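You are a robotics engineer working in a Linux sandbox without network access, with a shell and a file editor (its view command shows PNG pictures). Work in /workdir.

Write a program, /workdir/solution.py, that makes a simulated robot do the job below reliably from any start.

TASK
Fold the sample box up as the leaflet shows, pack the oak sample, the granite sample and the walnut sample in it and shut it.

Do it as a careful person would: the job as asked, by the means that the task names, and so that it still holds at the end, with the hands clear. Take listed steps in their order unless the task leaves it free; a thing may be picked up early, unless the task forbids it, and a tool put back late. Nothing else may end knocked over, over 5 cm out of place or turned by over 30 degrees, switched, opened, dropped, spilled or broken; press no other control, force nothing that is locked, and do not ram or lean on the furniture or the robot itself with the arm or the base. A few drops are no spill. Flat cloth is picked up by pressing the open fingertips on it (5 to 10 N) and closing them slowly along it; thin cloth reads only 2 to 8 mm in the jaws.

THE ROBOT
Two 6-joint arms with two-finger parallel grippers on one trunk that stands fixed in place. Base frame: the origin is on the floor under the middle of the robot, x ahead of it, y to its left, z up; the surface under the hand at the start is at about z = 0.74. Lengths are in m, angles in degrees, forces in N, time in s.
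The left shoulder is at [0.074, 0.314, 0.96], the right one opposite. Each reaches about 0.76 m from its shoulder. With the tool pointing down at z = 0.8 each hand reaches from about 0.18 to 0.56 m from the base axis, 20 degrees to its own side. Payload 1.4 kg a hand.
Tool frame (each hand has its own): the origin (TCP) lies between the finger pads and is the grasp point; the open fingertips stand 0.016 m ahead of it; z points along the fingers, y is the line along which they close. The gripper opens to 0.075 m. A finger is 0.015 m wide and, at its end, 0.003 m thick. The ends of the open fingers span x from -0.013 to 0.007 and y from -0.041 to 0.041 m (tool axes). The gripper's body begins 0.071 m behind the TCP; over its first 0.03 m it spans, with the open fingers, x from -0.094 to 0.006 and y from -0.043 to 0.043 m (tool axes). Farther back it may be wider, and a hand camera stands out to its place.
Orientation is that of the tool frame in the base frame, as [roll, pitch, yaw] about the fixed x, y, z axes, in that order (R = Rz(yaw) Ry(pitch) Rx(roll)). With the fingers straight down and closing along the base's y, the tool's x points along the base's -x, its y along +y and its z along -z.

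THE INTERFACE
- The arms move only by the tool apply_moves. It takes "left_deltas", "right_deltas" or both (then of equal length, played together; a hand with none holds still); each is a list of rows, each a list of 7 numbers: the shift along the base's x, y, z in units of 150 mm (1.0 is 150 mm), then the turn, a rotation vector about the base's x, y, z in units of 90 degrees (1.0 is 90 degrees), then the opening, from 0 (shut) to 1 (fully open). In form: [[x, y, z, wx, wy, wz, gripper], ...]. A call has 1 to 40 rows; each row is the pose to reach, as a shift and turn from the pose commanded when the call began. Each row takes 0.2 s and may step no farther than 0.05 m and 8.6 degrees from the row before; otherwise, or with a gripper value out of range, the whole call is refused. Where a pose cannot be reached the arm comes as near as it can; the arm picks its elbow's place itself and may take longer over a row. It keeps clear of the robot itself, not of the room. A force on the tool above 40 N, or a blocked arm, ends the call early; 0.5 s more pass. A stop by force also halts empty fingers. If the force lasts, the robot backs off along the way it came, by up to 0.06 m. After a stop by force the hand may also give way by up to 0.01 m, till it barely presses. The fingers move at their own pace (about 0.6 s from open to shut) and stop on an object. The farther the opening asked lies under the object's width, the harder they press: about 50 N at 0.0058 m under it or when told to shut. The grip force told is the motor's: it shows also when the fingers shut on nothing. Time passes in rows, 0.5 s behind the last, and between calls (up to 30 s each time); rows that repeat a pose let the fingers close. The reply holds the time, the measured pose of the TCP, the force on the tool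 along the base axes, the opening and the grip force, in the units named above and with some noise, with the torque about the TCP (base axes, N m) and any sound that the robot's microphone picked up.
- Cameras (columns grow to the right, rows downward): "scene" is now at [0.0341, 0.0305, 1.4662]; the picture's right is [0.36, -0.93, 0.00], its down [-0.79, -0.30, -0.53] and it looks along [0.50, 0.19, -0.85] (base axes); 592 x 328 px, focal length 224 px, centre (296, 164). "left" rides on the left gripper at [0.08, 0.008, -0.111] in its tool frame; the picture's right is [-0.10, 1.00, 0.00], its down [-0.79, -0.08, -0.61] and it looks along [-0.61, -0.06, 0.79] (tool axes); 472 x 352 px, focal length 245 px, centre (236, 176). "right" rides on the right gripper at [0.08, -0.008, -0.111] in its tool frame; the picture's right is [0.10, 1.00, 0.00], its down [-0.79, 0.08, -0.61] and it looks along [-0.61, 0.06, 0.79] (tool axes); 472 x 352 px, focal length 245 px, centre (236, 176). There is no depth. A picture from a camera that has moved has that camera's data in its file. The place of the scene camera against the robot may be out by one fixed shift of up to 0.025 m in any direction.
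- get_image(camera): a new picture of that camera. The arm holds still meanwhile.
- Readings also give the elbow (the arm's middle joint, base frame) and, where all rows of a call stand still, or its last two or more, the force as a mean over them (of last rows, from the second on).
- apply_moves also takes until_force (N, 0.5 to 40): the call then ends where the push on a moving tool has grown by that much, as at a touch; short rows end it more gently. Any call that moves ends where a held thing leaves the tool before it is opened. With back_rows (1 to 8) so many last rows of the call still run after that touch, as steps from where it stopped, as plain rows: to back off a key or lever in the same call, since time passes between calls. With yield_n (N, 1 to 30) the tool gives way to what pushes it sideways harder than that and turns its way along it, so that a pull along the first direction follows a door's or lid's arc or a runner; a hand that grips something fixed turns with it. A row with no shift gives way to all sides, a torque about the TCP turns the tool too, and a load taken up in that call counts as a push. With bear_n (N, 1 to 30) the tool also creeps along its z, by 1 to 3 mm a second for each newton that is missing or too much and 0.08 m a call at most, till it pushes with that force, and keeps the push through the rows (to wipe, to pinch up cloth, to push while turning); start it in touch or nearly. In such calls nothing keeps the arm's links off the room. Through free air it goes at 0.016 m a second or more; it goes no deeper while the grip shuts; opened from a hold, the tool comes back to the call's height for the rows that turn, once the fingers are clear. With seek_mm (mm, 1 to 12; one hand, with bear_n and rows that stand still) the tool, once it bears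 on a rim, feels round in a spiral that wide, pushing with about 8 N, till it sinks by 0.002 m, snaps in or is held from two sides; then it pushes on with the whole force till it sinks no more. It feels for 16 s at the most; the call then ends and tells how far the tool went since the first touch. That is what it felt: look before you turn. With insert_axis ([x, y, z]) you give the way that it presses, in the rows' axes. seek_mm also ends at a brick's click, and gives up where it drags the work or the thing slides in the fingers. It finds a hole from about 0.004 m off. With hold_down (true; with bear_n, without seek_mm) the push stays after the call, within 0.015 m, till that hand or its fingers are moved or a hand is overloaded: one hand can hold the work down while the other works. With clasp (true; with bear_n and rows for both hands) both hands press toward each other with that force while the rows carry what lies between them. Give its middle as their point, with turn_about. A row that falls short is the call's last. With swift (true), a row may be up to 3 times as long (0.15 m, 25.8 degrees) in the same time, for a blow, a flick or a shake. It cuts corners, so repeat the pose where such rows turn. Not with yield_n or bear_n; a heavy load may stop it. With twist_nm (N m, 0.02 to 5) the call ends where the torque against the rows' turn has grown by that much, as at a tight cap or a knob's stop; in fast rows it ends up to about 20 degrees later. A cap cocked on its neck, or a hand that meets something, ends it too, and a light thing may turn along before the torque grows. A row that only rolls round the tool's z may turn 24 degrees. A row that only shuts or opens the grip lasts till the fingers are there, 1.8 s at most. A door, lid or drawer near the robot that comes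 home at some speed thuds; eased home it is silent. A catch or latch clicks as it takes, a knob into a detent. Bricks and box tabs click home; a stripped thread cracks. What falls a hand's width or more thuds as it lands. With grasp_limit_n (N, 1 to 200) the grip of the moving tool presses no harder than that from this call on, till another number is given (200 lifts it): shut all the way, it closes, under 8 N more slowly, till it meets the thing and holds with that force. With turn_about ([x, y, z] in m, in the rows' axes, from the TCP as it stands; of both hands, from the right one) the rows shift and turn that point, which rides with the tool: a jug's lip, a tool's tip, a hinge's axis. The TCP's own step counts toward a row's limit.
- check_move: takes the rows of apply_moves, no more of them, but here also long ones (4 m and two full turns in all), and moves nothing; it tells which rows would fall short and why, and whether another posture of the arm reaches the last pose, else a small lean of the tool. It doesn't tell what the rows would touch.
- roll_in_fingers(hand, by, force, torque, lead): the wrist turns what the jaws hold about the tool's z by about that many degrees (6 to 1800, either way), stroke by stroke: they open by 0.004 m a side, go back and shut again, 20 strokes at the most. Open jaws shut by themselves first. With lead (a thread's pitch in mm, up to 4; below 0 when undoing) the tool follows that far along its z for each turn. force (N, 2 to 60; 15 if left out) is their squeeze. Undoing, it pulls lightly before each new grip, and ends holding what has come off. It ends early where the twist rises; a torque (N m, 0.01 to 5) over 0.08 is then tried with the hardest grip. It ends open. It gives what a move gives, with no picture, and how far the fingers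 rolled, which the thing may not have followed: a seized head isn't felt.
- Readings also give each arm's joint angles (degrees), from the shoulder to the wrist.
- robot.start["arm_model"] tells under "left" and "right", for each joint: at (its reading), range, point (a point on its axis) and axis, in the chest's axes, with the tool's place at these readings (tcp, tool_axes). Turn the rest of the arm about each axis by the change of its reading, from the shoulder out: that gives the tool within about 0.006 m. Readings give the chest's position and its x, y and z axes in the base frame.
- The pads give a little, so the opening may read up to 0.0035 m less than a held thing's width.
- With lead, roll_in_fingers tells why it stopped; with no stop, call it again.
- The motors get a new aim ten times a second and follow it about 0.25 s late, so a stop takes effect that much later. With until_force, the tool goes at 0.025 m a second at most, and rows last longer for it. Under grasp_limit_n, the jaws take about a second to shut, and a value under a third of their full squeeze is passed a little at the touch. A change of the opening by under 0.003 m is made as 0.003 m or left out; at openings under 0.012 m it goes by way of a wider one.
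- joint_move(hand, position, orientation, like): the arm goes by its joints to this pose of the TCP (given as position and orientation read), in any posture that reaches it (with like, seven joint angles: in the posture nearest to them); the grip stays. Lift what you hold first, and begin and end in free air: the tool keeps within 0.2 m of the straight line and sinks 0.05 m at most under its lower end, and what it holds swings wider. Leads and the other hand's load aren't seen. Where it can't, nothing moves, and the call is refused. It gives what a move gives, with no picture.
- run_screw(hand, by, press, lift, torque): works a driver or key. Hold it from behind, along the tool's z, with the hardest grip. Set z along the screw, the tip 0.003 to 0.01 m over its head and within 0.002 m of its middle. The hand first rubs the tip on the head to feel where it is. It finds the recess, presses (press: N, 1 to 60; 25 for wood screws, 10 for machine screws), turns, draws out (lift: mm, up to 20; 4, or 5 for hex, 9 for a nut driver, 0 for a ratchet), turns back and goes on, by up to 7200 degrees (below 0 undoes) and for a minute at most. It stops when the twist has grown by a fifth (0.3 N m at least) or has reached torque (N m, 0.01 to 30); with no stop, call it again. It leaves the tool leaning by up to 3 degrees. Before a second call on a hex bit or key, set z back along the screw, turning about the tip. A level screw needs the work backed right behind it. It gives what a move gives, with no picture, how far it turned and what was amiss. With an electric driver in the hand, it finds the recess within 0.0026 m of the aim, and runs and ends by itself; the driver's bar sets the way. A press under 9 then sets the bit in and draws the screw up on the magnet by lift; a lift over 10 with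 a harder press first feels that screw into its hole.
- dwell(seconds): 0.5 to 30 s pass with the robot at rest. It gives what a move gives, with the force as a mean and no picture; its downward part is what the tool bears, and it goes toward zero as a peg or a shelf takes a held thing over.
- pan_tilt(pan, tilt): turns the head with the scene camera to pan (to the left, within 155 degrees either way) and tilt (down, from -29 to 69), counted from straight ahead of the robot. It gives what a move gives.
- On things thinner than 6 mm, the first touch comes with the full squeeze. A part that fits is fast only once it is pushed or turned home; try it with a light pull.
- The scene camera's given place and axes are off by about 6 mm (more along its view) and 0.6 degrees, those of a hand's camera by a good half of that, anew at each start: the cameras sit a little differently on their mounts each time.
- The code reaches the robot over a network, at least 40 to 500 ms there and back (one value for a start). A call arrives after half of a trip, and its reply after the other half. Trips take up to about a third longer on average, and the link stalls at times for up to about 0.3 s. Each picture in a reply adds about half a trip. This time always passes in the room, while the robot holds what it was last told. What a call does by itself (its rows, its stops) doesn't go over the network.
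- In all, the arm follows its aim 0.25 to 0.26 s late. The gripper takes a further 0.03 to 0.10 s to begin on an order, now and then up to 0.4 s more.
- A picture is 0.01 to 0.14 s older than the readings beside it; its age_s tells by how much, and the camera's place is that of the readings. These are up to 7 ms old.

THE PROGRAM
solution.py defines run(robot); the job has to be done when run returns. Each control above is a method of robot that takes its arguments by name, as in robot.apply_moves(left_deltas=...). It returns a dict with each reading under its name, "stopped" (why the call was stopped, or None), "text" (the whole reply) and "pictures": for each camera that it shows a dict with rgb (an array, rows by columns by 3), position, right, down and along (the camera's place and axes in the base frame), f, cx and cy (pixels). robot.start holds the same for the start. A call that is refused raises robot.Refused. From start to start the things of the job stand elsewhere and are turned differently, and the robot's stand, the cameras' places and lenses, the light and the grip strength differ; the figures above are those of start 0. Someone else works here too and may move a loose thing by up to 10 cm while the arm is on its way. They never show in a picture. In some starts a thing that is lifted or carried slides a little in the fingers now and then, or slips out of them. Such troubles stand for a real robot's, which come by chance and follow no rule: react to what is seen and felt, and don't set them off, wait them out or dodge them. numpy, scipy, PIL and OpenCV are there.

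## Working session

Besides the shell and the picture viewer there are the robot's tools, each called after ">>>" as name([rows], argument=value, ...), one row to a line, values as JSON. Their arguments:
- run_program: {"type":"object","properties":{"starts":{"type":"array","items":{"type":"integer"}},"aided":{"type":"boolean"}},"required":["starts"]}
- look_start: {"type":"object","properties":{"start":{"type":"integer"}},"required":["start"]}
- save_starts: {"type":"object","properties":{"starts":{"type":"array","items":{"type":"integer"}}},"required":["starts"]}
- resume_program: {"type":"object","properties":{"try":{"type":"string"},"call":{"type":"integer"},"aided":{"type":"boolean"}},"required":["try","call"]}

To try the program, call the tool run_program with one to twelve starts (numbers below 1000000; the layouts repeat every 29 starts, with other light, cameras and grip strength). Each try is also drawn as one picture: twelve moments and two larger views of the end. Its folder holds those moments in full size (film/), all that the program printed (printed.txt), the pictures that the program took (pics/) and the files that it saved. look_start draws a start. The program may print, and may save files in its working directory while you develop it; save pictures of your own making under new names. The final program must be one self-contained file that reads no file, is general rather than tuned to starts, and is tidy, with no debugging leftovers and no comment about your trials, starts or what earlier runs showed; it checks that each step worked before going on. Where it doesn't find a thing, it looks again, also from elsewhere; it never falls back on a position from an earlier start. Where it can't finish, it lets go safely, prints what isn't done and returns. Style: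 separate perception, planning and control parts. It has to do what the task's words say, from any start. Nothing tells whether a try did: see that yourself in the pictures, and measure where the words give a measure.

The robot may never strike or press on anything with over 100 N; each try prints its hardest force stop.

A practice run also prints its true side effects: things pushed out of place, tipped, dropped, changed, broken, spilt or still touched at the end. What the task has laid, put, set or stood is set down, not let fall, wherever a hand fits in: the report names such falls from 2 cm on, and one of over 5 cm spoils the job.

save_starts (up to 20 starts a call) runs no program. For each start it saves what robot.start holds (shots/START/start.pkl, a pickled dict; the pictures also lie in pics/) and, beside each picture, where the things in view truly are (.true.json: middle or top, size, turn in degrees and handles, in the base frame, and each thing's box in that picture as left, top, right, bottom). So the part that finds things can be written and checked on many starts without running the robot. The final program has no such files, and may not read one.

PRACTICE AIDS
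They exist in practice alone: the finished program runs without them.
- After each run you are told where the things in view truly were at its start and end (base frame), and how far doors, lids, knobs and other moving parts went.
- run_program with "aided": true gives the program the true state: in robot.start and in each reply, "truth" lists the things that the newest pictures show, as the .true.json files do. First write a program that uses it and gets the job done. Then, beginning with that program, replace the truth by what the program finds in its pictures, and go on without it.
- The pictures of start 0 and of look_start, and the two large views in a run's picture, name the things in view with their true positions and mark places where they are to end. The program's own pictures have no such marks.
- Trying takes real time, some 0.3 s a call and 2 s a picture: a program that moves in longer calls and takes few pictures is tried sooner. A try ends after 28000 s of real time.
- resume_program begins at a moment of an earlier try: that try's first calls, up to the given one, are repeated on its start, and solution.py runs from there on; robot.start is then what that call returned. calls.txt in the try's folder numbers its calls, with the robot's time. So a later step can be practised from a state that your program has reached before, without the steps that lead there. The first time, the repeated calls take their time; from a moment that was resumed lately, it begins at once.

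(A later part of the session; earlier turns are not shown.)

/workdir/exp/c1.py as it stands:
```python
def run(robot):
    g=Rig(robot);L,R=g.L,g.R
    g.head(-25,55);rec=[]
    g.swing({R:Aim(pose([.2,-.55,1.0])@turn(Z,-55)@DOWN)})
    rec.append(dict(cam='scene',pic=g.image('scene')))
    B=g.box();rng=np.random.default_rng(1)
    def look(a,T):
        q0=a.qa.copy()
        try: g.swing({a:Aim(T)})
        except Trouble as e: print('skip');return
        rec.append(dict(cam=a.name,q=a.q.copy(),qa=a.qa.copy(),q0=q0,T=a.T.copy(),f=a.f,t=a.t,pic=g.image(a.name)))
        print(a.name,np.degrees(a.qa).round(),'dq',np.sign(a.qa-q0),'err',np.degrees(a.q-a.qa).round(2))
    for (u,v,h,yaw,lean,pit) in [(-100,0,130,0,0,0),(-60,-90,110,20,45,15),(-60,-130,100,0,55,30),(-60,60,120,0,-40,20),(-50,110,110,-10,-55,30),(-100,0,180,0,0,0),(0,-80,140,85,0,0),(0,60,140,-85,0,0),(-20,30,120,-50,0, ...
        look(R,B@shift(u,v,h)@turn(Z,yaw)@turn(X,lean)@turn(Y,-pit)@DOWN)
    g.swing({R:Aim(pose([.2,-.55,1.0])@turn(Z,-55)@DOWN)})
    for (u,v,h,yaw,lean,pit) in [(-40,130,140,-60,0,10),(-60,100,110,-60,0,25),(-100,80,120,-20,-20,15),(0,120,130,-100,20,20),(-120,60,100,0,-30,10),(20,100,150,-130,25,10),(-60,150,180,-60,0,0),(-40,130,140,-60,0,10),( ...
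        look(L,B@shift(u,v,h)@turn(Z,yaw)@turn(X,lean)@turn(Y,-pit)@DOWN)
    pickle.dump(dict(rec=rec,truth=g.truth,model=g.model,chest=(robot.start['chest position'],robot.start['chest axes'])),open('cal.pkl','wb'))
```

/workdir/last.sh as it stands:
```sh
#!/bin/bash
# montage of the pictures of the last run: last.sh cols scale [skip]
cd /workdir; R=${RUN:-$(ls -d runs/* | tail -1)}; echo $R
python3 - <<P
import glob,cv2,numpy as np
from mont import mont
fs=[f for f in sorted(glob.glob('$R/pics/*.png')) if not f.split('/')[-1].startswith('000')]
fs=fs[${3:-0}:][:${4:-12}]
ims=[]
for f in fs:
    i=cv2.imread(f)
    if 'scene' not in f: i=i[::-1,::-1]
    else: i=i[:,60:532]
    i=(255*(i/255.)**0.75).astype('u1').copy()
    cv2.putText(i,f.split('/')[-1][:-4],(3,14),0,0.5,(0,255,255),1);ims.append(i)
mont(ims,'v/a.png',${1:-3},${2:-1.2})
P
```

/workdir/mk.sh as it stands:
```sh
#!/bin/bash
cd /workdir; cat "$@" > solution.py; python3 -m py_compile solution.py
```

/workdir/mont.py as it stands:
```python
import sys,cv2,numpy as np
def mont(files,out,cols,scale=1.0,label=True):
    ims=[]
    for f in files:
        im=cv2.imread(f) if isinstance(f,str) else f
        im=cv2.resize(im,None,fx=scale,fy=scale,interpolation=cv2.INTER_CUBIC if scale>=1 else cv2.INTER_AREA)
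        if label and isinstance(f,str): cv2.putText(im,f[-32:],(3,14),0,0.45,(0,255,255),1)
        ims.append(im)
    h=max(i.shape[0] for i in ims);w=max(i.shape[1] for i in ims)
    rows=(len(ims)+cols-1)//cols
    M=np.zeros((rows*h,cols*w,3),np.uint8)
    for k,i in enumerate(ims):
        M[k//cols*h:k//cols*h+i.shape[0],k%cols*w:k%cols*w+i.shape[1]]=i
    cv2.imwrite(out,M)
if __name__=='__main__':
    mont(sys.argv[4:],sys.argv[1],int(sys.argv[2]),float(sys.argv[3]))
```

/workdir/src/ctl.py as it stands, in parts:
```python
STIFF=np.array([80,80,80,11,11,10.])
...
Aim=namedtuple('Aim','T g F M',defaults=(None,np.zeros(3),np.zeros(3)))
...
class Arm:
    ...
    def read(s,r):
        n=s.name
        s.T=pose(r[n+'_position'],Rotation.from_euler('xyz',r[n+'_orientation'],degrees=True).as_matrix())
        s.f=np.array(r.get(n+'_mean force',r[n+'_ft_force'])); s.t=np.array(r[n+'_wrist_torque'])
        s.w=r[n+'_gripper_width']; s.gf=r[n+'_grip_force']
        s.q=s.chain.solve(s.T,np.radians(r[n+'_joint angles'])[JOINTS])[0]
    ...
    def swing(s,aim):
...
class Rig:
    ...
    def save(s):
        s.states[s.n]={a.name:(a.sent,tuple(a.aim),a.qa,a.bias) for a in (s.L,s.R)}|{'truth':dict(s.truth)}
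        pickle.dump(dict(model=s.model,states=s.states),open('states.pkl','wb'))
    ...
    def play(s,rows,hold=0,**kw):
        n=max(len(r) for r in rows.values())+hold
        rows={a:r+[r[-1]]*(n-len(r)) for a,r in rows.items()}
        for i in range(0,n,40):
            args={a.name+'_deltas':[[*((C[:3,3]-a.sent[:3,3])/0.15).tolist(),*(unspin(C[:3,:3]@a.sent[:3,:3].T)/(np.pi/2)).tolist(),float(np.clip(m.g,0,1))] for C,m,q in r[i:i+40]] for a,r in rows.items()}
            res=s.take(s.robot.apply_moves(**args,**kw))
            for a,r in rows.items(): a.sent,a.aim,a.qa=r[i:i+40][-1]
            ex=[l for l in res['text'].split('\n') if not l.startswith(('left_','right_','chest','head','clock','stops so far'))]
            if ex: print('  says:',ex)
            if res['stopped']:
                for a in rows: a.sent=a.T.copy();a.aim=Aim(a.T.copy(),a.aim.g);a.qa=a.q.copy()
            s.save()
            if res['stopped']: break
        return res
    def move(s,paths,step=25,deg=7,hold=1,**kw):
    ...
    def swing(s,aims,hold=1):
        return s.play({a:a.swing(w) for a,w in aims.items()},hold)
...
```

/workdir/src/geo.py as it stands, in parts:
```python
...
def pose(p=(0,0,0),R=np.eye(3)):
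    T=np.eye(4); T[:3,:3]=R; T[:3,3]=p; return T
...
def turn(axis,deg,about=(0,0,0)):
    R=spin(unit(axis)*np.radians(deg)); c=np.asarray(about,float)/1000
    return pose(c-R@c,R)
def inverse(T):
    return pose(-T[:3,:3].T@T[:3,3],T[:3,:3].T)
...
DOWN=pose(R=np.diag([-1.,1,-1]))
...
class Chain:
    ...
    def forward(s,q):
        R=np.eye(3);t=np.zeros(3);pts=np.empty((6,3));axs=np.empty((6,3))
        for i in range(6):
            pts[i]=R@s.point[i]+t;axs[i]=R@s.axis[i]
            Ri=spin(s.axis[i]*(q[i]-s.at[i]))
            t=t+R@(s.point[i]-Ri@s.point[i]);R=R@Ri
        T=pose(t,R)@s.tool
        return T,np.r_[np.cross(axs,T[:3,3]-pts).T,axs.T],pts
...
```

```bash
cd /workdir && head -24 runs/024_start4/printed.txt | cut -c1-260; grep -o '"left_deltas[^}]*' /dev/null; python3 -c "
import pickle
s=pickle.load(open('shots/4/start.pkl','rb'));print(s['text'][-900:])"
```

```text
  says: ["right joints allow a turn about the tool's z of: [130.0, -120.0]"]
  says: ["right joints allow a turn about the tool's z of: [120.0, -130.0]"]
right [ 15.  22. 104.  54.  90.   5.] dq [ 1.  1.  1. -1. -1.  1.] err [-0.   -0.51 -0.61  0.51 -0.15 -0.  ]
  says: ["right joints allow a turn about the tool's z of: [170.0, -70.0]"]
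right [-15.  49.  76.  78.  48. -47.] dq [-1.  1. -1.  1. -1. -1.] err [ 0.36 -0.86  0.52 -0.64  0.8   0.64]
  says: ["right joints allow a turn about the tool's z of: [150.0, -90.0]"]
right [-28.  40. 101.  45.  30. -26.] dq [-1. -1.  1. -1. -1.  1.] err [ 0.34  0.98 -0.93  0.92  0.67 -0.86]
  says: ['right hand out of reach, approached as far as the arm can: row 18 (row 18: the arm would meet the other arm; short by 0.004 m and 2.0 degrees)', "right joints allow a turn about the tool's z of: [90.0, 0.0]"]
right [ 41.  33.  98.  50. 134.  24.] dq [ 1. -1. -1.  1.  1.  1.] err [-1.4   1.03  0.4  -0.8  -2.05 -1.33]
  says: ['right hand out of reach, approached as far as the arm can: row 1 (row 1: the arm would meet the other arm; short by 0.013 m and 4.0 degrees)', "right joints allow a turn about the tool's z of: [90.0, 0.0]"]
right [ 50.  55.  73.  77. 147.  47.] dq [ 1.  1. -1.  1.  1.  1.] err [-10.28 -20.64  26.14 -27.32 -15.22 -24.21]
  says: ["right joints allow a turn about the tool's z of: [140.0, -110.0]"]
right [15. 19. 97. 65. 90.  5.] dq [-1. -1.  1. -1. -1. -1.] err [-16.19   4.66  -3.74   7.31 -15.64 -17.02]
  says: ['right hand out of reach, approached as far as the arm can: row 10 (row 10: joint 4 at its end (1 is at the shoulder); short by 0.006 m and 3.0 degrees)', "right joints allow a turn about the tool's z of: [10.0, -50.0]"]
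right [  9.  33.  84.  62.  90. -86.] dq [-1.  1. -1. -1.  1. -1.] err [ -8.11   9.19 -17.83  25.13  -4.9   23.15]
  says: ["right joints allow a turn about the tool's z of: [0.0, -240.0]"]
right [16. 34. 83. 63. 90. 91.] dq [ 1.  1. -1.  1. -1.  1.] err [ -1.59 -31.45  40.47 -26.01   4.34  25.85]
  says: ["right joints allow a turn about the tool's z of: [40.0, -200.0]"]
right [17. 30. 93. 51. 98. 56.] dq [ 1. -1.  1. -1.  1. -1.] err [-10.08 -28.83  36.51 -24.65  -9.08  17.94]
  says: ["right joints allow a turn about the tool's z of: [170.0, -70.0]"]
right [  0.  39.  85.  49.  64. -51.] dq [-1.  1. -1. -1. -1. -1.] err [-11.71   8.31 -12.88  26.47 -11.24   6.79]
  says: ["right joints allow a turn about the tool's z of: [100.0, -140.0]"]
right [13. 43. 71. 52. 91.  3.] dq [ 1.  1. -1.  1.  1.  1.] err [-14.35 -14.61  22.89  -9.31 -21.41  14.94]
  says: ["right joints allow a turn about the tool's z of: [140.0, -110.0]"]
clock: 0.0
left_position: [0.32, 0.0907, 0.9537]
left_orientation: [-179.3, 0.1, 179.7]
left_ft_force: [-0.2, 0.7, -0.7]
left_wrist_torque: [-0.04, -0.01, -0.02]
left_gripper_width: 0.0751
left_grip_force: 0.0
left_joint angles: [34.3, 21.2, 0.0, 85.3, 73.0, 89.5, 34.0]
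left_elbow: [0.155, 0.235, 1.2059]
right_position: [0.3747, -0.2353, 0.9528]
right_orientation: [179.5, 0.2, -180.0]
right_ft_force: [0.0, -0.2, 0.6]
right_wrist_torque: [0.0, -0.02, -0.02]
right_gripper_width: 0.0751
right_grip_force: 0.2
right_joint angles: [10.0, 20.4, 0.0, 86.6, 72.7, 89.5, 10.0]
right_elbow: [0.1701, -0.2812, 1.2071]
chest position: [0.0001, 0.0002, 0.9601]
chest axes: [[1.0, -0.0004, 0.0], [0.0004, 1.0, 0.0], [0.0, 0.0, 1.0]]
head pan, tilt: [8.7, 54.0]
```

```bash
cd /workdir && python3 - <<'E'
s=open('src/ctl.py').read()
s=s.replace("'clock','stops so far'))]","'clock','stops so far','left joints','right joints'))]")
s=s.replace("""            if res['stopped']:
                for a in rows: a.sent=a.T.copy();a.aim=Aim(a.T.copy(),a.aim.g);a.qa=a.q.copy()
            s.save()
            if res['stopped']: break
""","""            short=[a for a in rows if a.name+' hand out of reach' in res['text']]
            for a in (rows if res['stopped'] else short):
                J=a.chain.forward(a.q)[1]
                a.sent=a.T.copy() if res['stopped'] else a.chain.forward(a.q-J.T@np.r_[a.f,a.t]/STIFF)[0]
                a.aim=Aim(a.T.copy(),a.aim.g);a.qa=a.q.copy()
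            s.save()
            if res['stopped'] or short: break
""")
s+='''
PARK={'left':pose([.2,.55,1.0])@turn(Z,55)@DOWN,'right':pose([.2,-.55,1.0])@turn(Z,-55)@DOWN}
'''
open('src/ctl.py','w').write(s)
s=open('exp/c1.py').read()
s=s.replace("g.swing({R:Aim(pose([.2,-.55,1.0])@turn(Z,-55)@DOWN)})","g.swing({R:Aim(PARK['right']),L:Aim(PARK['left'])})")
s=s.replace("        print(a.name,np.degrees(a.qa).round(),'dq',np.sign(a.qa-q0),'err',np.degrees(a.q-a.qa).round(2))","        print(a.name[0],'err*dir',(np.degrees(a.q-a.qa)*np.sign(a.qa-q0)).round(1))")
open('exp/c1.py','w').write(s)
E
./mk.sh src/geo.py src/ctl.py exp/c1.py
```

```text
(no output)
```

>>> run_program(starts=[4], aided=true)

```text
start 4: the program ran to its end; ended at 96 s after 48 calls; force stops 0; side effects: none; picture: runs/025_start4/film.png
truly, at the start (base frame, m): sample box middle [0.455, -0.202, 0.741], turned -80.0 degrees; oak sample middle [0.58, 0.24, 0.758], turned -178.0 degrees; sample box inside top [0.456, -0.201, 0.743], turned -80.0 degrees; granite sample middle [0.583, 0.134, 0.758], turned -178.0 degrees; walnut sample middle [0.587, 0.028, 0.758], turned -178.0 degrees; sample box front wall middle [0.355, -0.219, 0.741], turned to -0.0 degrees (shut 90.0, open 0.0); sample box wall top middle [0.327, -0.223, 0.741], turned to -0.0 degrees (shut 90.0, open 0.0); sample box inner wall middle [0.301, -0.228, 0.741], turned to -0.0 degrees (shut 90.0, open 0.0); orange work t-shirt middle [0.387, 0.173, 0.751], its own corners (two of the hem, then the upper outer ends) [[0.342, 0.33, 0.749], [0.434, 0.33, 0.75], [0.487, 0.228, 0.75], [0.286, 0.228, 0.75]], the middle of its top edge [0.387, 0.356, 0.742], 28% lying open; sample box right front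 ear middle [0.375, -0.343, 0.741], turned to -0.0 degrees (shut 90.0, open 0.0); sample box right side middle [0.476, -0.326, 0.741], turned to 0.0 degrees (shut 90.0, open 0.0); sample box left front ear middle [0.332, -0.095, 0.741], turned to -0.0 degrees (shut 90.0, open 0.0); sample box left side middle [0.433, -0.077, 0.741], turned to 0.0 degrees (shut 90.0, open 0.0); sample box back wall middle [0.555, -0.184, 0.741], turned to -0.0 degrees (shut 90.0, open 0.0); sample box right back ear middle [0.575, -0.309, 0.741], turned to 0.0 degrees (shut 90.0, open 0.0); sample box left back ear middle [0.533, -0.06, 0.741], turned to 0.0 degrees (shut 90.0, open 0.0)
truly, at the end (base frame, m): sample box middle [0.455, -0.202, 0.741], turned -80.0 degrees; oak sample middle [0.58, 0.24, 0.758], turned -178.0 degrees; sample box inside top [0.456, -0.201, 0.743], turned -80.0 degrees; sample box left side middle [0.433, -0.077, 0.741], turned to 0.0 degrees (shut 90.0, open 0.0); sample box left front ear middle [0.332, -0.095, 0.741], turned to -0.0 degrees (shut 90.0, open 0.0); sample box front wall middle [0.355, -0.219, 0.741], turned to -0.0 degrees (shut 90.0, open 0.0); sample box left back ear middle [0.533, -0.06, 0.741], turned to 0.0 degrees (shut 90.0, open 0.0); sample box wall top middle [0.327, -0.223, 0.741], turned to -0.0 degrees (shut 90.0, open 0.0); sample box back wall middle [0.555, -0.184, 0.741], turned to -0.0 degrees (shut 90.0, open 0.0); sample box inner wall middle [0.301, -0.228, 0.741], turned to -0.0 degrees (shut 90.0, open 0.0); sample box right side middle [0.476, -0.326, 0.741], turned to 0.0 degrees (shut 90.0, open 0.0); sample box right front ear middle [0.375, -0.343, 0.741], turned to -0.0 degrees (shut 90.0, open 0.0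); sample box left lid wing middle [0.633, -0.053, 0.741], turned to 0.0 degrees (shut 90.0, open 0.0); sample box lid middle [0.649, -0.168, 0.741], turned to 0.0 degrees (shut 90.0, open 0.0); sample box right back ear middle [0.575, -0.309, 0.741], turned to 0.0 degrees (shut 90.0, open 0.0); sample box right lid wing middle [0.672, -0.281, 0.741], turned to 0.0 degrees (shut 90.0, open 0.0)
truly, parts that move: sample box front wall turns from 90 (shut) to 0 (open) degrees: -0 at the start, -0 to -0 on the way, -0 at the end; sample box wall top turns from 90 (shut) to 0 (open) degrees: -0 at the start, -0 to -0 on the way, -0 at the end; sample box inner wall turns from 90 (shut) to 0 (open) degrees: -0 at the start, -0 to -0 on the way, -0 at the end; sample box right front ear turns from 90 (shut) to 0 (open) degrees: -0 at the start, -0 to -0 on the way, -0 at the end; sample box right side turns from 90 (shut) to 0 (open) degrees: 0 at the start, 0 to 0 on the way, 0 at the end; sample box left front ear turns from 90 (shut) to 0 (open) degrees: -0 at the start, -0 to -0 on the way, -0 at the end; sample box left side turns from 90 (shut) to 0 (open) degrees: 0 at the start, 0 to 0 on the way, 0 at the end; sample box back wall turns from 90 (shut) to 0 (open) degrees: -0 at the start, -0 to -0 on the way, -0 at the end
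r err*dir [-0.1 -0.5 -0.5 -0.5  0.6 -0.1]
r err*dir [-0.1 -0.9 -0.7 -0.7 -0.4 -0.3]
r err*dir [-0.3 -0.6 -0.2 -0.  -0.7 -0.2]
r err*dir [-0.4 -1.2  0.2 -0.1 -0.8 -0.5]
r err*dir [-0.4 -0.9 -1.  -1.  -0.5 -0.8]
r err*dir [-0.5 -0.7 -0.5 -0.1 -0.6 -0.6]
r err*dir [-0.4 -0.5 -0.5 -0.1  0.5 -0.5]
r err*dir [-0.1 -0.4 -0.3  0.  -0.  -0.6]
r err*dir [-0.2 -1.  -0.7 -0.5 -0.4 -0.2]
r err*dir [-0.3 -0.6 -0.2 -0.4 -0.7 -0.3]
r err*dir [-0.3 -0.5 -0.4 -0.2 -0.5 -0.7]
r err*dir [-0.3 -0.8 -0.3 -0.1 -0.8 -0.5]
r err*dir [-0.3 -0.7 -0.9 -0.8 -0.6 -0.4]
r err*dir [-0.5 -0.4 -0.3 -0.5 -0.7 -0.2]
l err*dir [-0.1 -1.6 -1.7  0.8  0.2 -0.3]
l err*dir [-0.2 -1.3 -0.9 -0.6 -0.1 -0.3]
l err*dir [-0.2 -1.  -0.7 -0.6 -0.6 -0.6]
l err*dir [-0.1 -0.9 -0.5 -0.2 -0.5 -0.5]
l err*dir [-0.3 -1.  -0.6 -0.6 -0.5 -0.7]
l err*dir [-0.2 -0.7 -0.6 -0.3 -0.2 -0.3]
skip
l err*dir [-0.1 -2.5 -4.  -2.1 -0.3 -0.4]
l err*dir [-0.2 -0.5  0.7 -0.1 -0.4 -0.1]
```

```bash
cd /workdir && ./last.sh 4 0.8 1 16
```

```text
runs/025_start4
```

View /workdir/v/a.png

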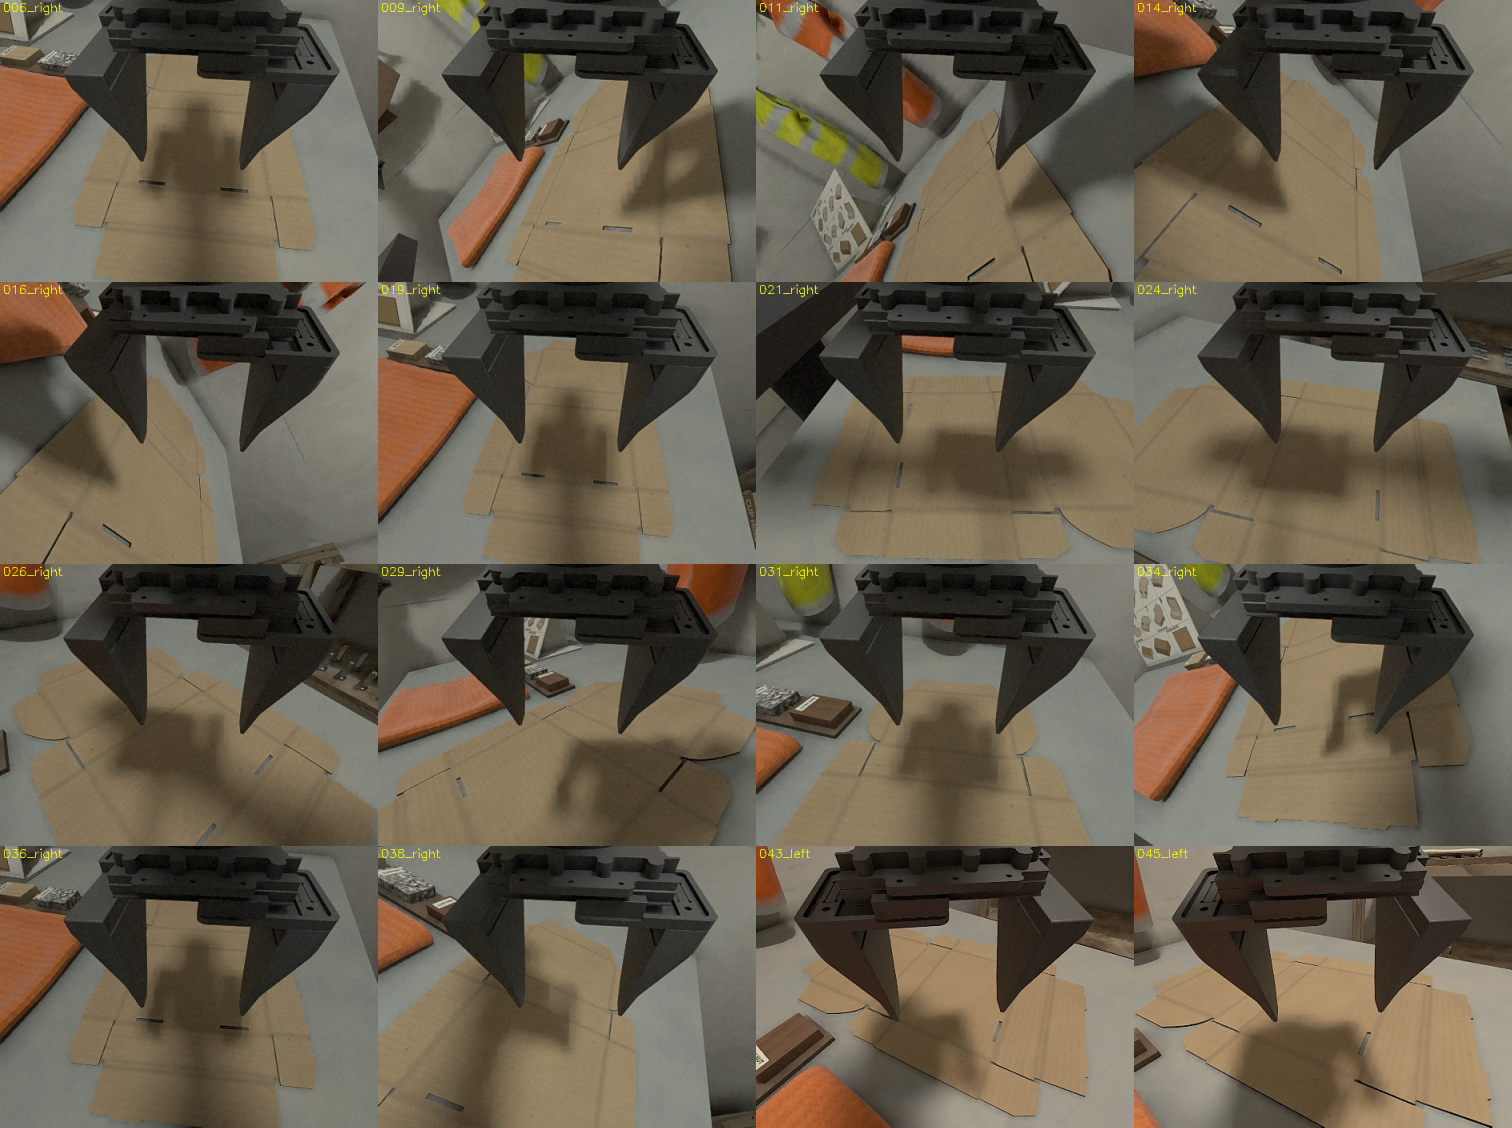

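```bash
cd /workdir && cat > v/rect.py <<'E'
exec(open('/workdir/src/geo.py').read())
import sys
from mont import mont
C=pickle.load(open('runs/025_start4/cal.pkl','rb'))
t=C['truth']
for n in ('lid','left lid wing','right lid wing','left side','right side','front wall','back wall'): print(n,t['sample box '+n]['pivot'])
B=pose([*t['sample box']['centre'][:2],0.743])@turn(Z,9.8)
ims=[]
for i in (0,1,7,8,11,12):
    p=C['rec'][i]['pic']
    Tc=pose(p['position'],np.c_[p['right'],p['down'],p['along']])
    K=np.array([[p['f'],0,p['cx']-.5],[0,p['f'],p['cy']-.5],[0,0,1]])
    M=inverse(Tc)@B
    s=1.3
    A=np.array([[1/s/1000,0,-0.21],[0,-1/s/1000,0.17],[0,0,1]])
    H=K@M[:3][:,[0,1,3]]@A
    im=cv2.warpPerspective(p['rgb'][...,::-1],H,(int(540*s),int(340*s)),flags=cv2.WARP_INVERSE_MAP|cv2.INTER_CUBIC)
    im=(255*(im/255.)**.7).astype('u1')
    for (a,b) in [((-76.5,-151),(-76.5,151)),((76.5,-151),(76.5,151)),((-180,101.5),(310,101.5)),((-180,-101.5),(310,-101.5)),((-180,151),(310,151)),((-180,-151),(310,-151)),((-180.5,-151),(-180.5,151)),((310,-151),(310,151))]:
        f=lambda q:(int((q[0]+210)*s),int((170-q[1])*s))
        cv2.line(im,f(a),f(b),(255,0,0),1)
    ims.append(im)
mont(ims,'v/a.png',2,1)
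E
PYTHONPATH=. python3 v/rect.py
```

```text
Traceback (most recent call last):
  File "/workdir/v/rect.py", line 1, in <module>
    exec(open('/workdir/src/geo.py').read())
    ~~~~^^^^^^^^^^^^^^^^^^^^^^^^^^^^^^^^^^^^
  File "<string>", line 1, in <module>
ModuleNotFoundError: No module named 'cv2'
```

View /workdir/v/a.png

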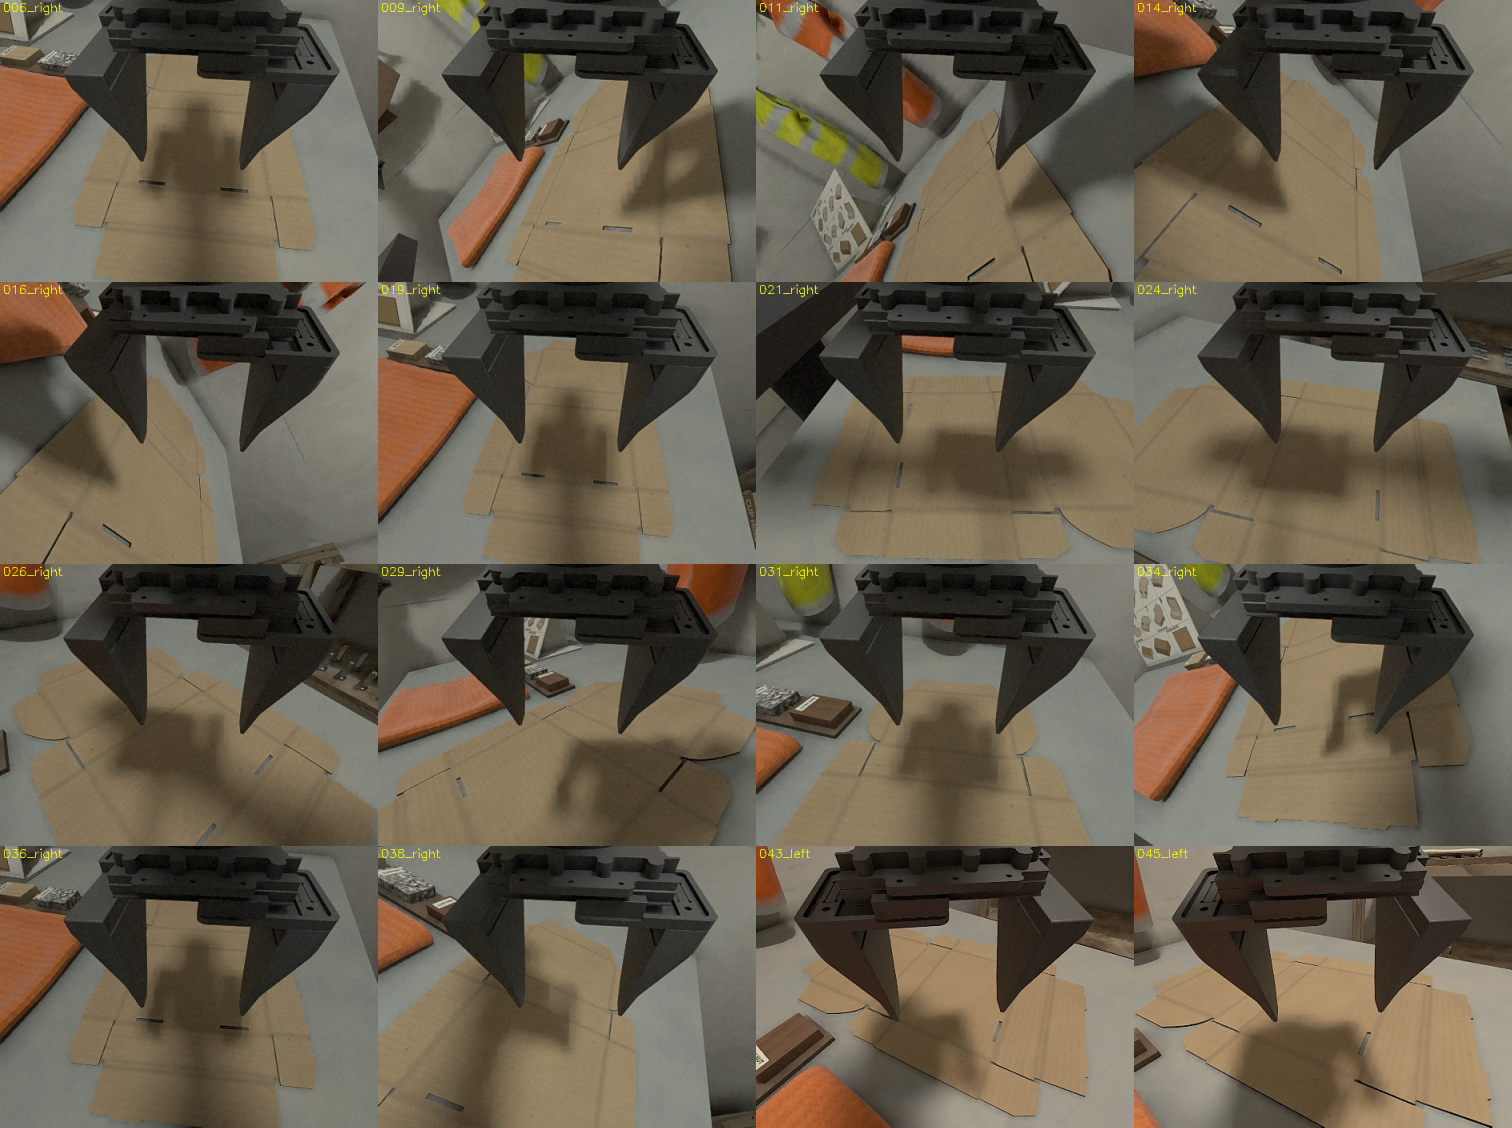

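```bash
cd /workdir; ls; ls runs | tail -5; cat src/geo.py; cat src/ctl.py
```

```text
__pycache__
exp
last.sh
mk.sh
mont.py
pics
runs
shots
solution.py
src
start0
tab.py
v
021_start15
022_start15
023_start2
024_start4
025_start4
import numpy as np, cv2, pickle
from collections import namedtuple
from scipy.spatial.transform import Rotation
np.set_printoptions(precision=3,suppress=True,linewidth=170)
X,Y,Z=np.eye(3)
TABLE=0.74
def unit(v):
    v=np.asarray(v,float); return v/np.linalg.norm(v)
def spin(vec):
    return cv2.Rodrigues(np.asarray(vec,float))[0]
def unspin(R):
    return Rotation.from_matrix(R[:3,:3]).as_rotvec()
def pose(p=(0,0,0),R=np.eye(3)):
    T=np.eye(4); T[:3,:3]=R; T[:3,3]=p; return T
def shift(x=0,y=0,z=0):
    return pose(np.array([x,y,z],float)/1000)
def turn(axis,deg,about=(0,0,0)):
    R=spin(unit(axis)*np.radians(deg)); c=np.asarray(about,float)/1000
    return pose(c-R@c,R)
def inverse(T):
    return pose(-T[:3,:3].T@T[:3,3],T[:3,:3].T)
def apply(T,P):
    return np.asarray(P)@T[:3,:3].T+T[:3,3]
def blend(A,B,s):
    return pose(A[:3,3]+s*(B[:3,3]-A[:3,3]),spin(s*unspin(B[:3,:3]@A[:3,:3].T))@A[:3,:3])
def angle_between(A,B):
    return np.degrees(np.linalg.norm(unspin(A[:3,:3]@B[:3,:3].T)))
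DOWN=pose(R=np.diag([-1.,1,-1]))
JOINTS=[0,1,3,4,5,6]
class Chain:
    def __init__(s,model,chest):
        s.at=np.radians(model['at'])[JOINTS]; s.range=np.radians(model['range'])[JOINTS]
        s.point=apply(chest,np.array(model['point'])[JOINTS]); s.axis=np.array([chest[:3,:3]@unit(a) for a in np.array(model['axis'])[JOINTS]])
        s.tool=chest@pose(model['tcp'],Rotation.from_matrix(np.array(model['tool_axes']).T).as_matrix())
    def forward(s,q):
        R=np.eye(3);t=np.zeros(3);pts=np.empty((6,3));axs=np.empty((6,3))
        for i in range(6):
            pts[i]=R@s.point[i]+t;axs[i]=R@s.axis[i]
            Ri=spin(s.axis[i]*(q[i]-s.at[i]))
            t=t+R@(s.point[i]-Ri@s.point[i]);R=R@Ri
        T=pose(t,R)@s.tool
        return T,np.r_[np.cross(axs,T[:3,3]-pts).T,axs.T],pts
    def solve(s,T,q,margin=0.0,rounds=40):
        q=np.array(q,float);w=np.array([1,1,1,.2,.2,.2])
        for _ in range(rounds):
            T1,J,_=s.forward(q)
            e=w*np.r_[T[:3,3]-T1[:3,3],unspin(T[:3,:3]@T1[:3,:3].T)]
            if np.linalg.norm(e)<1e-4: break
            J=w[:,None]*J
            d=np.linalg.solve(J.T@J+1e-4*np.eye(6),J.T@e)
            q=np.clip(q+d*min(1,0.35/max(np.abs(d).max(),1e-9)),s.range[:,0]+margin,s.range[:,1]-margin)
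        return q,np.linalg.norm(e)
    def search(s,T,q=None,margin=0.0):
        az=np.arctan2(*(T[:3,3]-0.2*T[:3,2]-s.point[0])[1::-1])
        best=(None,9)
        seeds=[] if q is None else [q]
        seeds+=[np.r_[az,np.radians(r)] for r in ([20,80,70,90,0],[50,60,10,90,0],[20,100,40,50,-60],[20,100,40,130,60])]
        for q0 in seeds:
            r=s.solve(T,q0,margin)
            if r[1]<best[1]: best=r
            if best[1]<1e-3: break
        return best
STIFF=np.array([80,80,80,11,11,10.])
class Trouble(Exception): pass
Aim=namedtuple('Aim','T g F M',defaults=(None,np.zeros(3),np.zeros(3)))
DATA=[]
def tip(T,gap=0.0):
    """tool pose whose fingertip (inner face, gap mm from the middle) is at T"""
    return T@shift(0,-gap,-16)
class Arm:
    def __init__(s,name,start):
        s.name=name
        chest=pose(start['chest position'],Rotation.from_matrix(np.array(start['chest axes']).T).as_matrix())
        s.chain=Chain(start['arm_model'][name],chest)
        s.read(start); s.sent=s.T.copy(); s.aim=Aim(s.T.copy(),1.0); s.qa=s.q.copy(); s.bias=np.zeros(6)
    def read(s,r):
        n=s.name
        s.T=pose(r[n+'_position'],Rotation.from_euler('xyz',r[n+'_orientation'],degrees=True).as_matrix())
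        s.f=np.array(r.get(n+'_mean force',r[n+'_ft_force'])); s.t=np.array(r[n+'_wrist_torque'])
        s.w=r[n+'_gripper_width']; s.gf=r[n+'_grip_force']
        s.q=s.chain.solve(s.T,np.radians(r[n+'_joint angles'])[JOINTS])[0]
    def command(s,q,aim):
        J=s.chain.forward(q)[1]
        qc=q+s.bias+J.T@np.r_[aim.F,aim.M]/STIFF
        return s.chain.forward(np.clip(qc,s.chain.range[:,0]+0.01,s.chain.range[:,1]-0.01))[0]
    def rows(s,aims,step,deg):
        out=[];a0,q,last=s.aim,s.qa,s.sent
        for a in aims:
            if a.g is None: a=a._replace(g=a0.g)
            n=int(max(1,np.ceil(np.linalg.norm(a.T[:3,3]-a0.T[:3,3])*1000/step-1e-6),np.ceil(angle_between(a.T,a0.T)/deg-1e-6),np.ceil(np.linalg.norm(np.subtract(a.F,a0.F))/6)))
            for k in np.arange(1,n+1)/n:
                m=Aim(blend(a0.T,a.T,k),*[np.asarray(x)+k*(np.asarray(y)-x) for x,y in zip(a0[1:],a[1:])])
                q,err=s.chain.solve(m.T,q,0.02)
                if err>0.003: raise Trouble(f'{s.name} cannot reach {m.T[:3,3]} {m.T[:3,2]} q={np.degrees(q).round()} err {err:.3f}')
                out+=s.bridge(last,s.command(q,m),m,q);last=out[-1][0]
            a0=a
        return out
    def bridge(s,last,C,m,q):
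        n=int(max(1,np.ceil(np.linalg.norm(C[:3,3]-last[:3,3])/0.048),np.ceil(angle_between(C,last)/8.4)))
        return [(blend(last,C,k/n),m,q) for k in range(1,n+1)]
    def swing(s,aim):
        if aim.g is None: aim=aim._replace(g=s.aim.g)
        q1,err=s.chain.search(aim.T,s.qa,0.02)
        if err>0.003: raise Trouble(f'{s.name} cannot reach {aim.T[:3,3]} {aim.T[:3,2]} q={np.degrees(q1).round()} err {err:.3f}')
        n=int(max(1,np.abs(q1-s.qa).max()/0.1,np.linalg.norm(aim.T[:3,3]-s.aim.T[:3,3])/0.04));out=[];last=s.sent
        for k in np.arange(1,n+1)/n:
            q=s.qa+k*(q1-s.qa);m=Aim(s.chain.forward(q)[0],aim.g)
            out+=s.bridge(last,s.command(q,m),m,q);last=out[-1][0]
        return out
class Rig:
    def __init__(s,robot):
        s.robot=robot; s.truth={}; s.n=0; s.heard=[]
        start=dict(robot.start)
        try: mem=pickle.load(open('/workdir/resume.pkl','rb')) if start['clock']>0 else None
        except Exception as e: print('no resume state',e); mem=None
        if mem: start['arm_model']=mem['model']
        s.model=start['arm_model']
        s.L=Arm('left',start); s.R=Arm('right',start); s.take(start); s.n=0; s.states={}
        if mem:
            s.n=mem['n'];s.states=mem['states'];s.truth={**mem['states'][s.n]['truth'],**s.truth}
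            for a in (s.L,s.R): a.sent,aim,a.qa,a.bias=mem['states'][s.n][a.name];a.aim=Aim(*aim)
    def save(s):
        s.states[s.n]={a.name:(a.sent,tuple(a.aim),a.qa,a.bias) for a in (s.L,s.R)}|{'truth':dict(s.truth)}
        pickle.dump(dict(model=s.model,states=s.states),open('states.pkl','wb'))
    def take(s,r):
        s.n+=1
        if 'left_position' in r:
            s.last=r; s.L.read(r); s.R.read(r)
        if r.get('truth'): s.truth.update({t['name']:t for t in r['truth']}); s.seen=[t['name'] for t in r['truth']]
        return r
    def image(s,cam):
        r=s.take(s.robot.get_image(camera=cam));s.save()
        return r['pictures'][cam]
    def head(s,pan,tilt): s.take(s.robot.pan_tilt(pan=pan,tilt=tilt));s.save()
    def wait(s,t): s.take(s.robot.dwell(seconds=t));s.save()
    def play(s,rows,hold=0,**kw):
        n=max(len(r) for r in rows.values())+hold
        rows={a:r+[r[-1]]*(n-len(r)) for a,r in rows.items()}
        for i in range(0,n,40):
            args={a.name+'_deltas':[[*((C[:3,3]-a.sent[:3,3])/0.15).tolist(),*(unspin(C[:3,:3]@a.sent[:3,:3].T)/(np.pi/2)).tolist(),float(np.clip(m.g,0,1))] for C,m,q in r[i:i+40]] for a,r in rows.items()}
            res=s.take(s.robot.apply_moves(**args,**kw))
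            for a,r in rows.items(): a.sent,a.aim,a.qa=r[i:i+40][-1]
            ex=[l for l in res['text'].split('\n') if not l.startswith(('left_','right_','chest','head','clock','stops so far','left joints','right joints'))]
            if ex: print('  says:',ex)
            short=[a for a in rows if a.name+' hand out of reach' in res['text']]
            for a in (rows if res['stopped'] else short):
                J=a.chain.forward(a.q)[1]
                a.sent=a.T.copy() if res['stopped'] else a.chain.forward(a.q-J.T@np.r_[a.f,a.t]/STIFF)[0]
                a.aim=Aim(a.T.copy(),a.aim.g);a.qa=a.q.copy()
            s.save()
            if res['stopped'] or short: break
        return res
    def move(s,paths,step=25,deg=7,hold=1,**kw):
        return s.play({a:a.rows(w,step,deg) for a,w in paths.items()},hold,**kw)
    def swing(s,aims,hold=1):
        return s.play({a:a.swing(w) for a,w in aims.items()},hold)
    def settle(s,*arms):
        for a in arms: a.bias=a.bias+a.qa-a.q
        s.move({a:[a.aim] for a in arms})
    def box(s):
        b=s.truth['sample box']; yaw=b['yaw']+90
        return pose([*b['centre'][:2],TABLE])@turn(Z,yaw)
    def hinge(s,name): return s.truth['sample box '+name]['now']
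    def angles(s):
        ab=lambda n:''.join(w[0] for w in n.split()[2:]).upper()
        b=s.truth.get('sample box')
        return (f"box {b['centre']} {b['yaw']+90} t{b['tilt']} " if b else '')+' '.join(f"{ab(n)}={t['now']:.0f}" for n,t in s.truth.items() if n in s.seen and 'now' in t and abs(t['now'])>1.6)
    def log(s,tag,*arms):
        B=s.box();t=''
        for a in arms:
            t+=f" | {a.name[0]} tip {np.round(apply(inverse(B)@a.T,[0,0,.016])*1000).astype(int)} err {np.round(B[:3,:3].T@(a.T-a.aim.T)[:3,3]*1000).astype(int)} {np.degrees(B[:3,:3].T@unspin(a.T@a.aim.T.T if 0 else a.T[:3,:3]@a.aim.T[:3,:3].T)).round().astype(int)} F {np.round(B[:3,:3].T@a.f).astype(int)} w{a.w*1000:.0f}"
        print(f"[{s.n}] {tag}: {s.angles()}{t}")

PARK={'left':pose([.2,.55,1.0])@turn(Z,55)@DOWN,'right':pose([.2,-.55,1.0])@turn(Z,-55)@DOWN}
```

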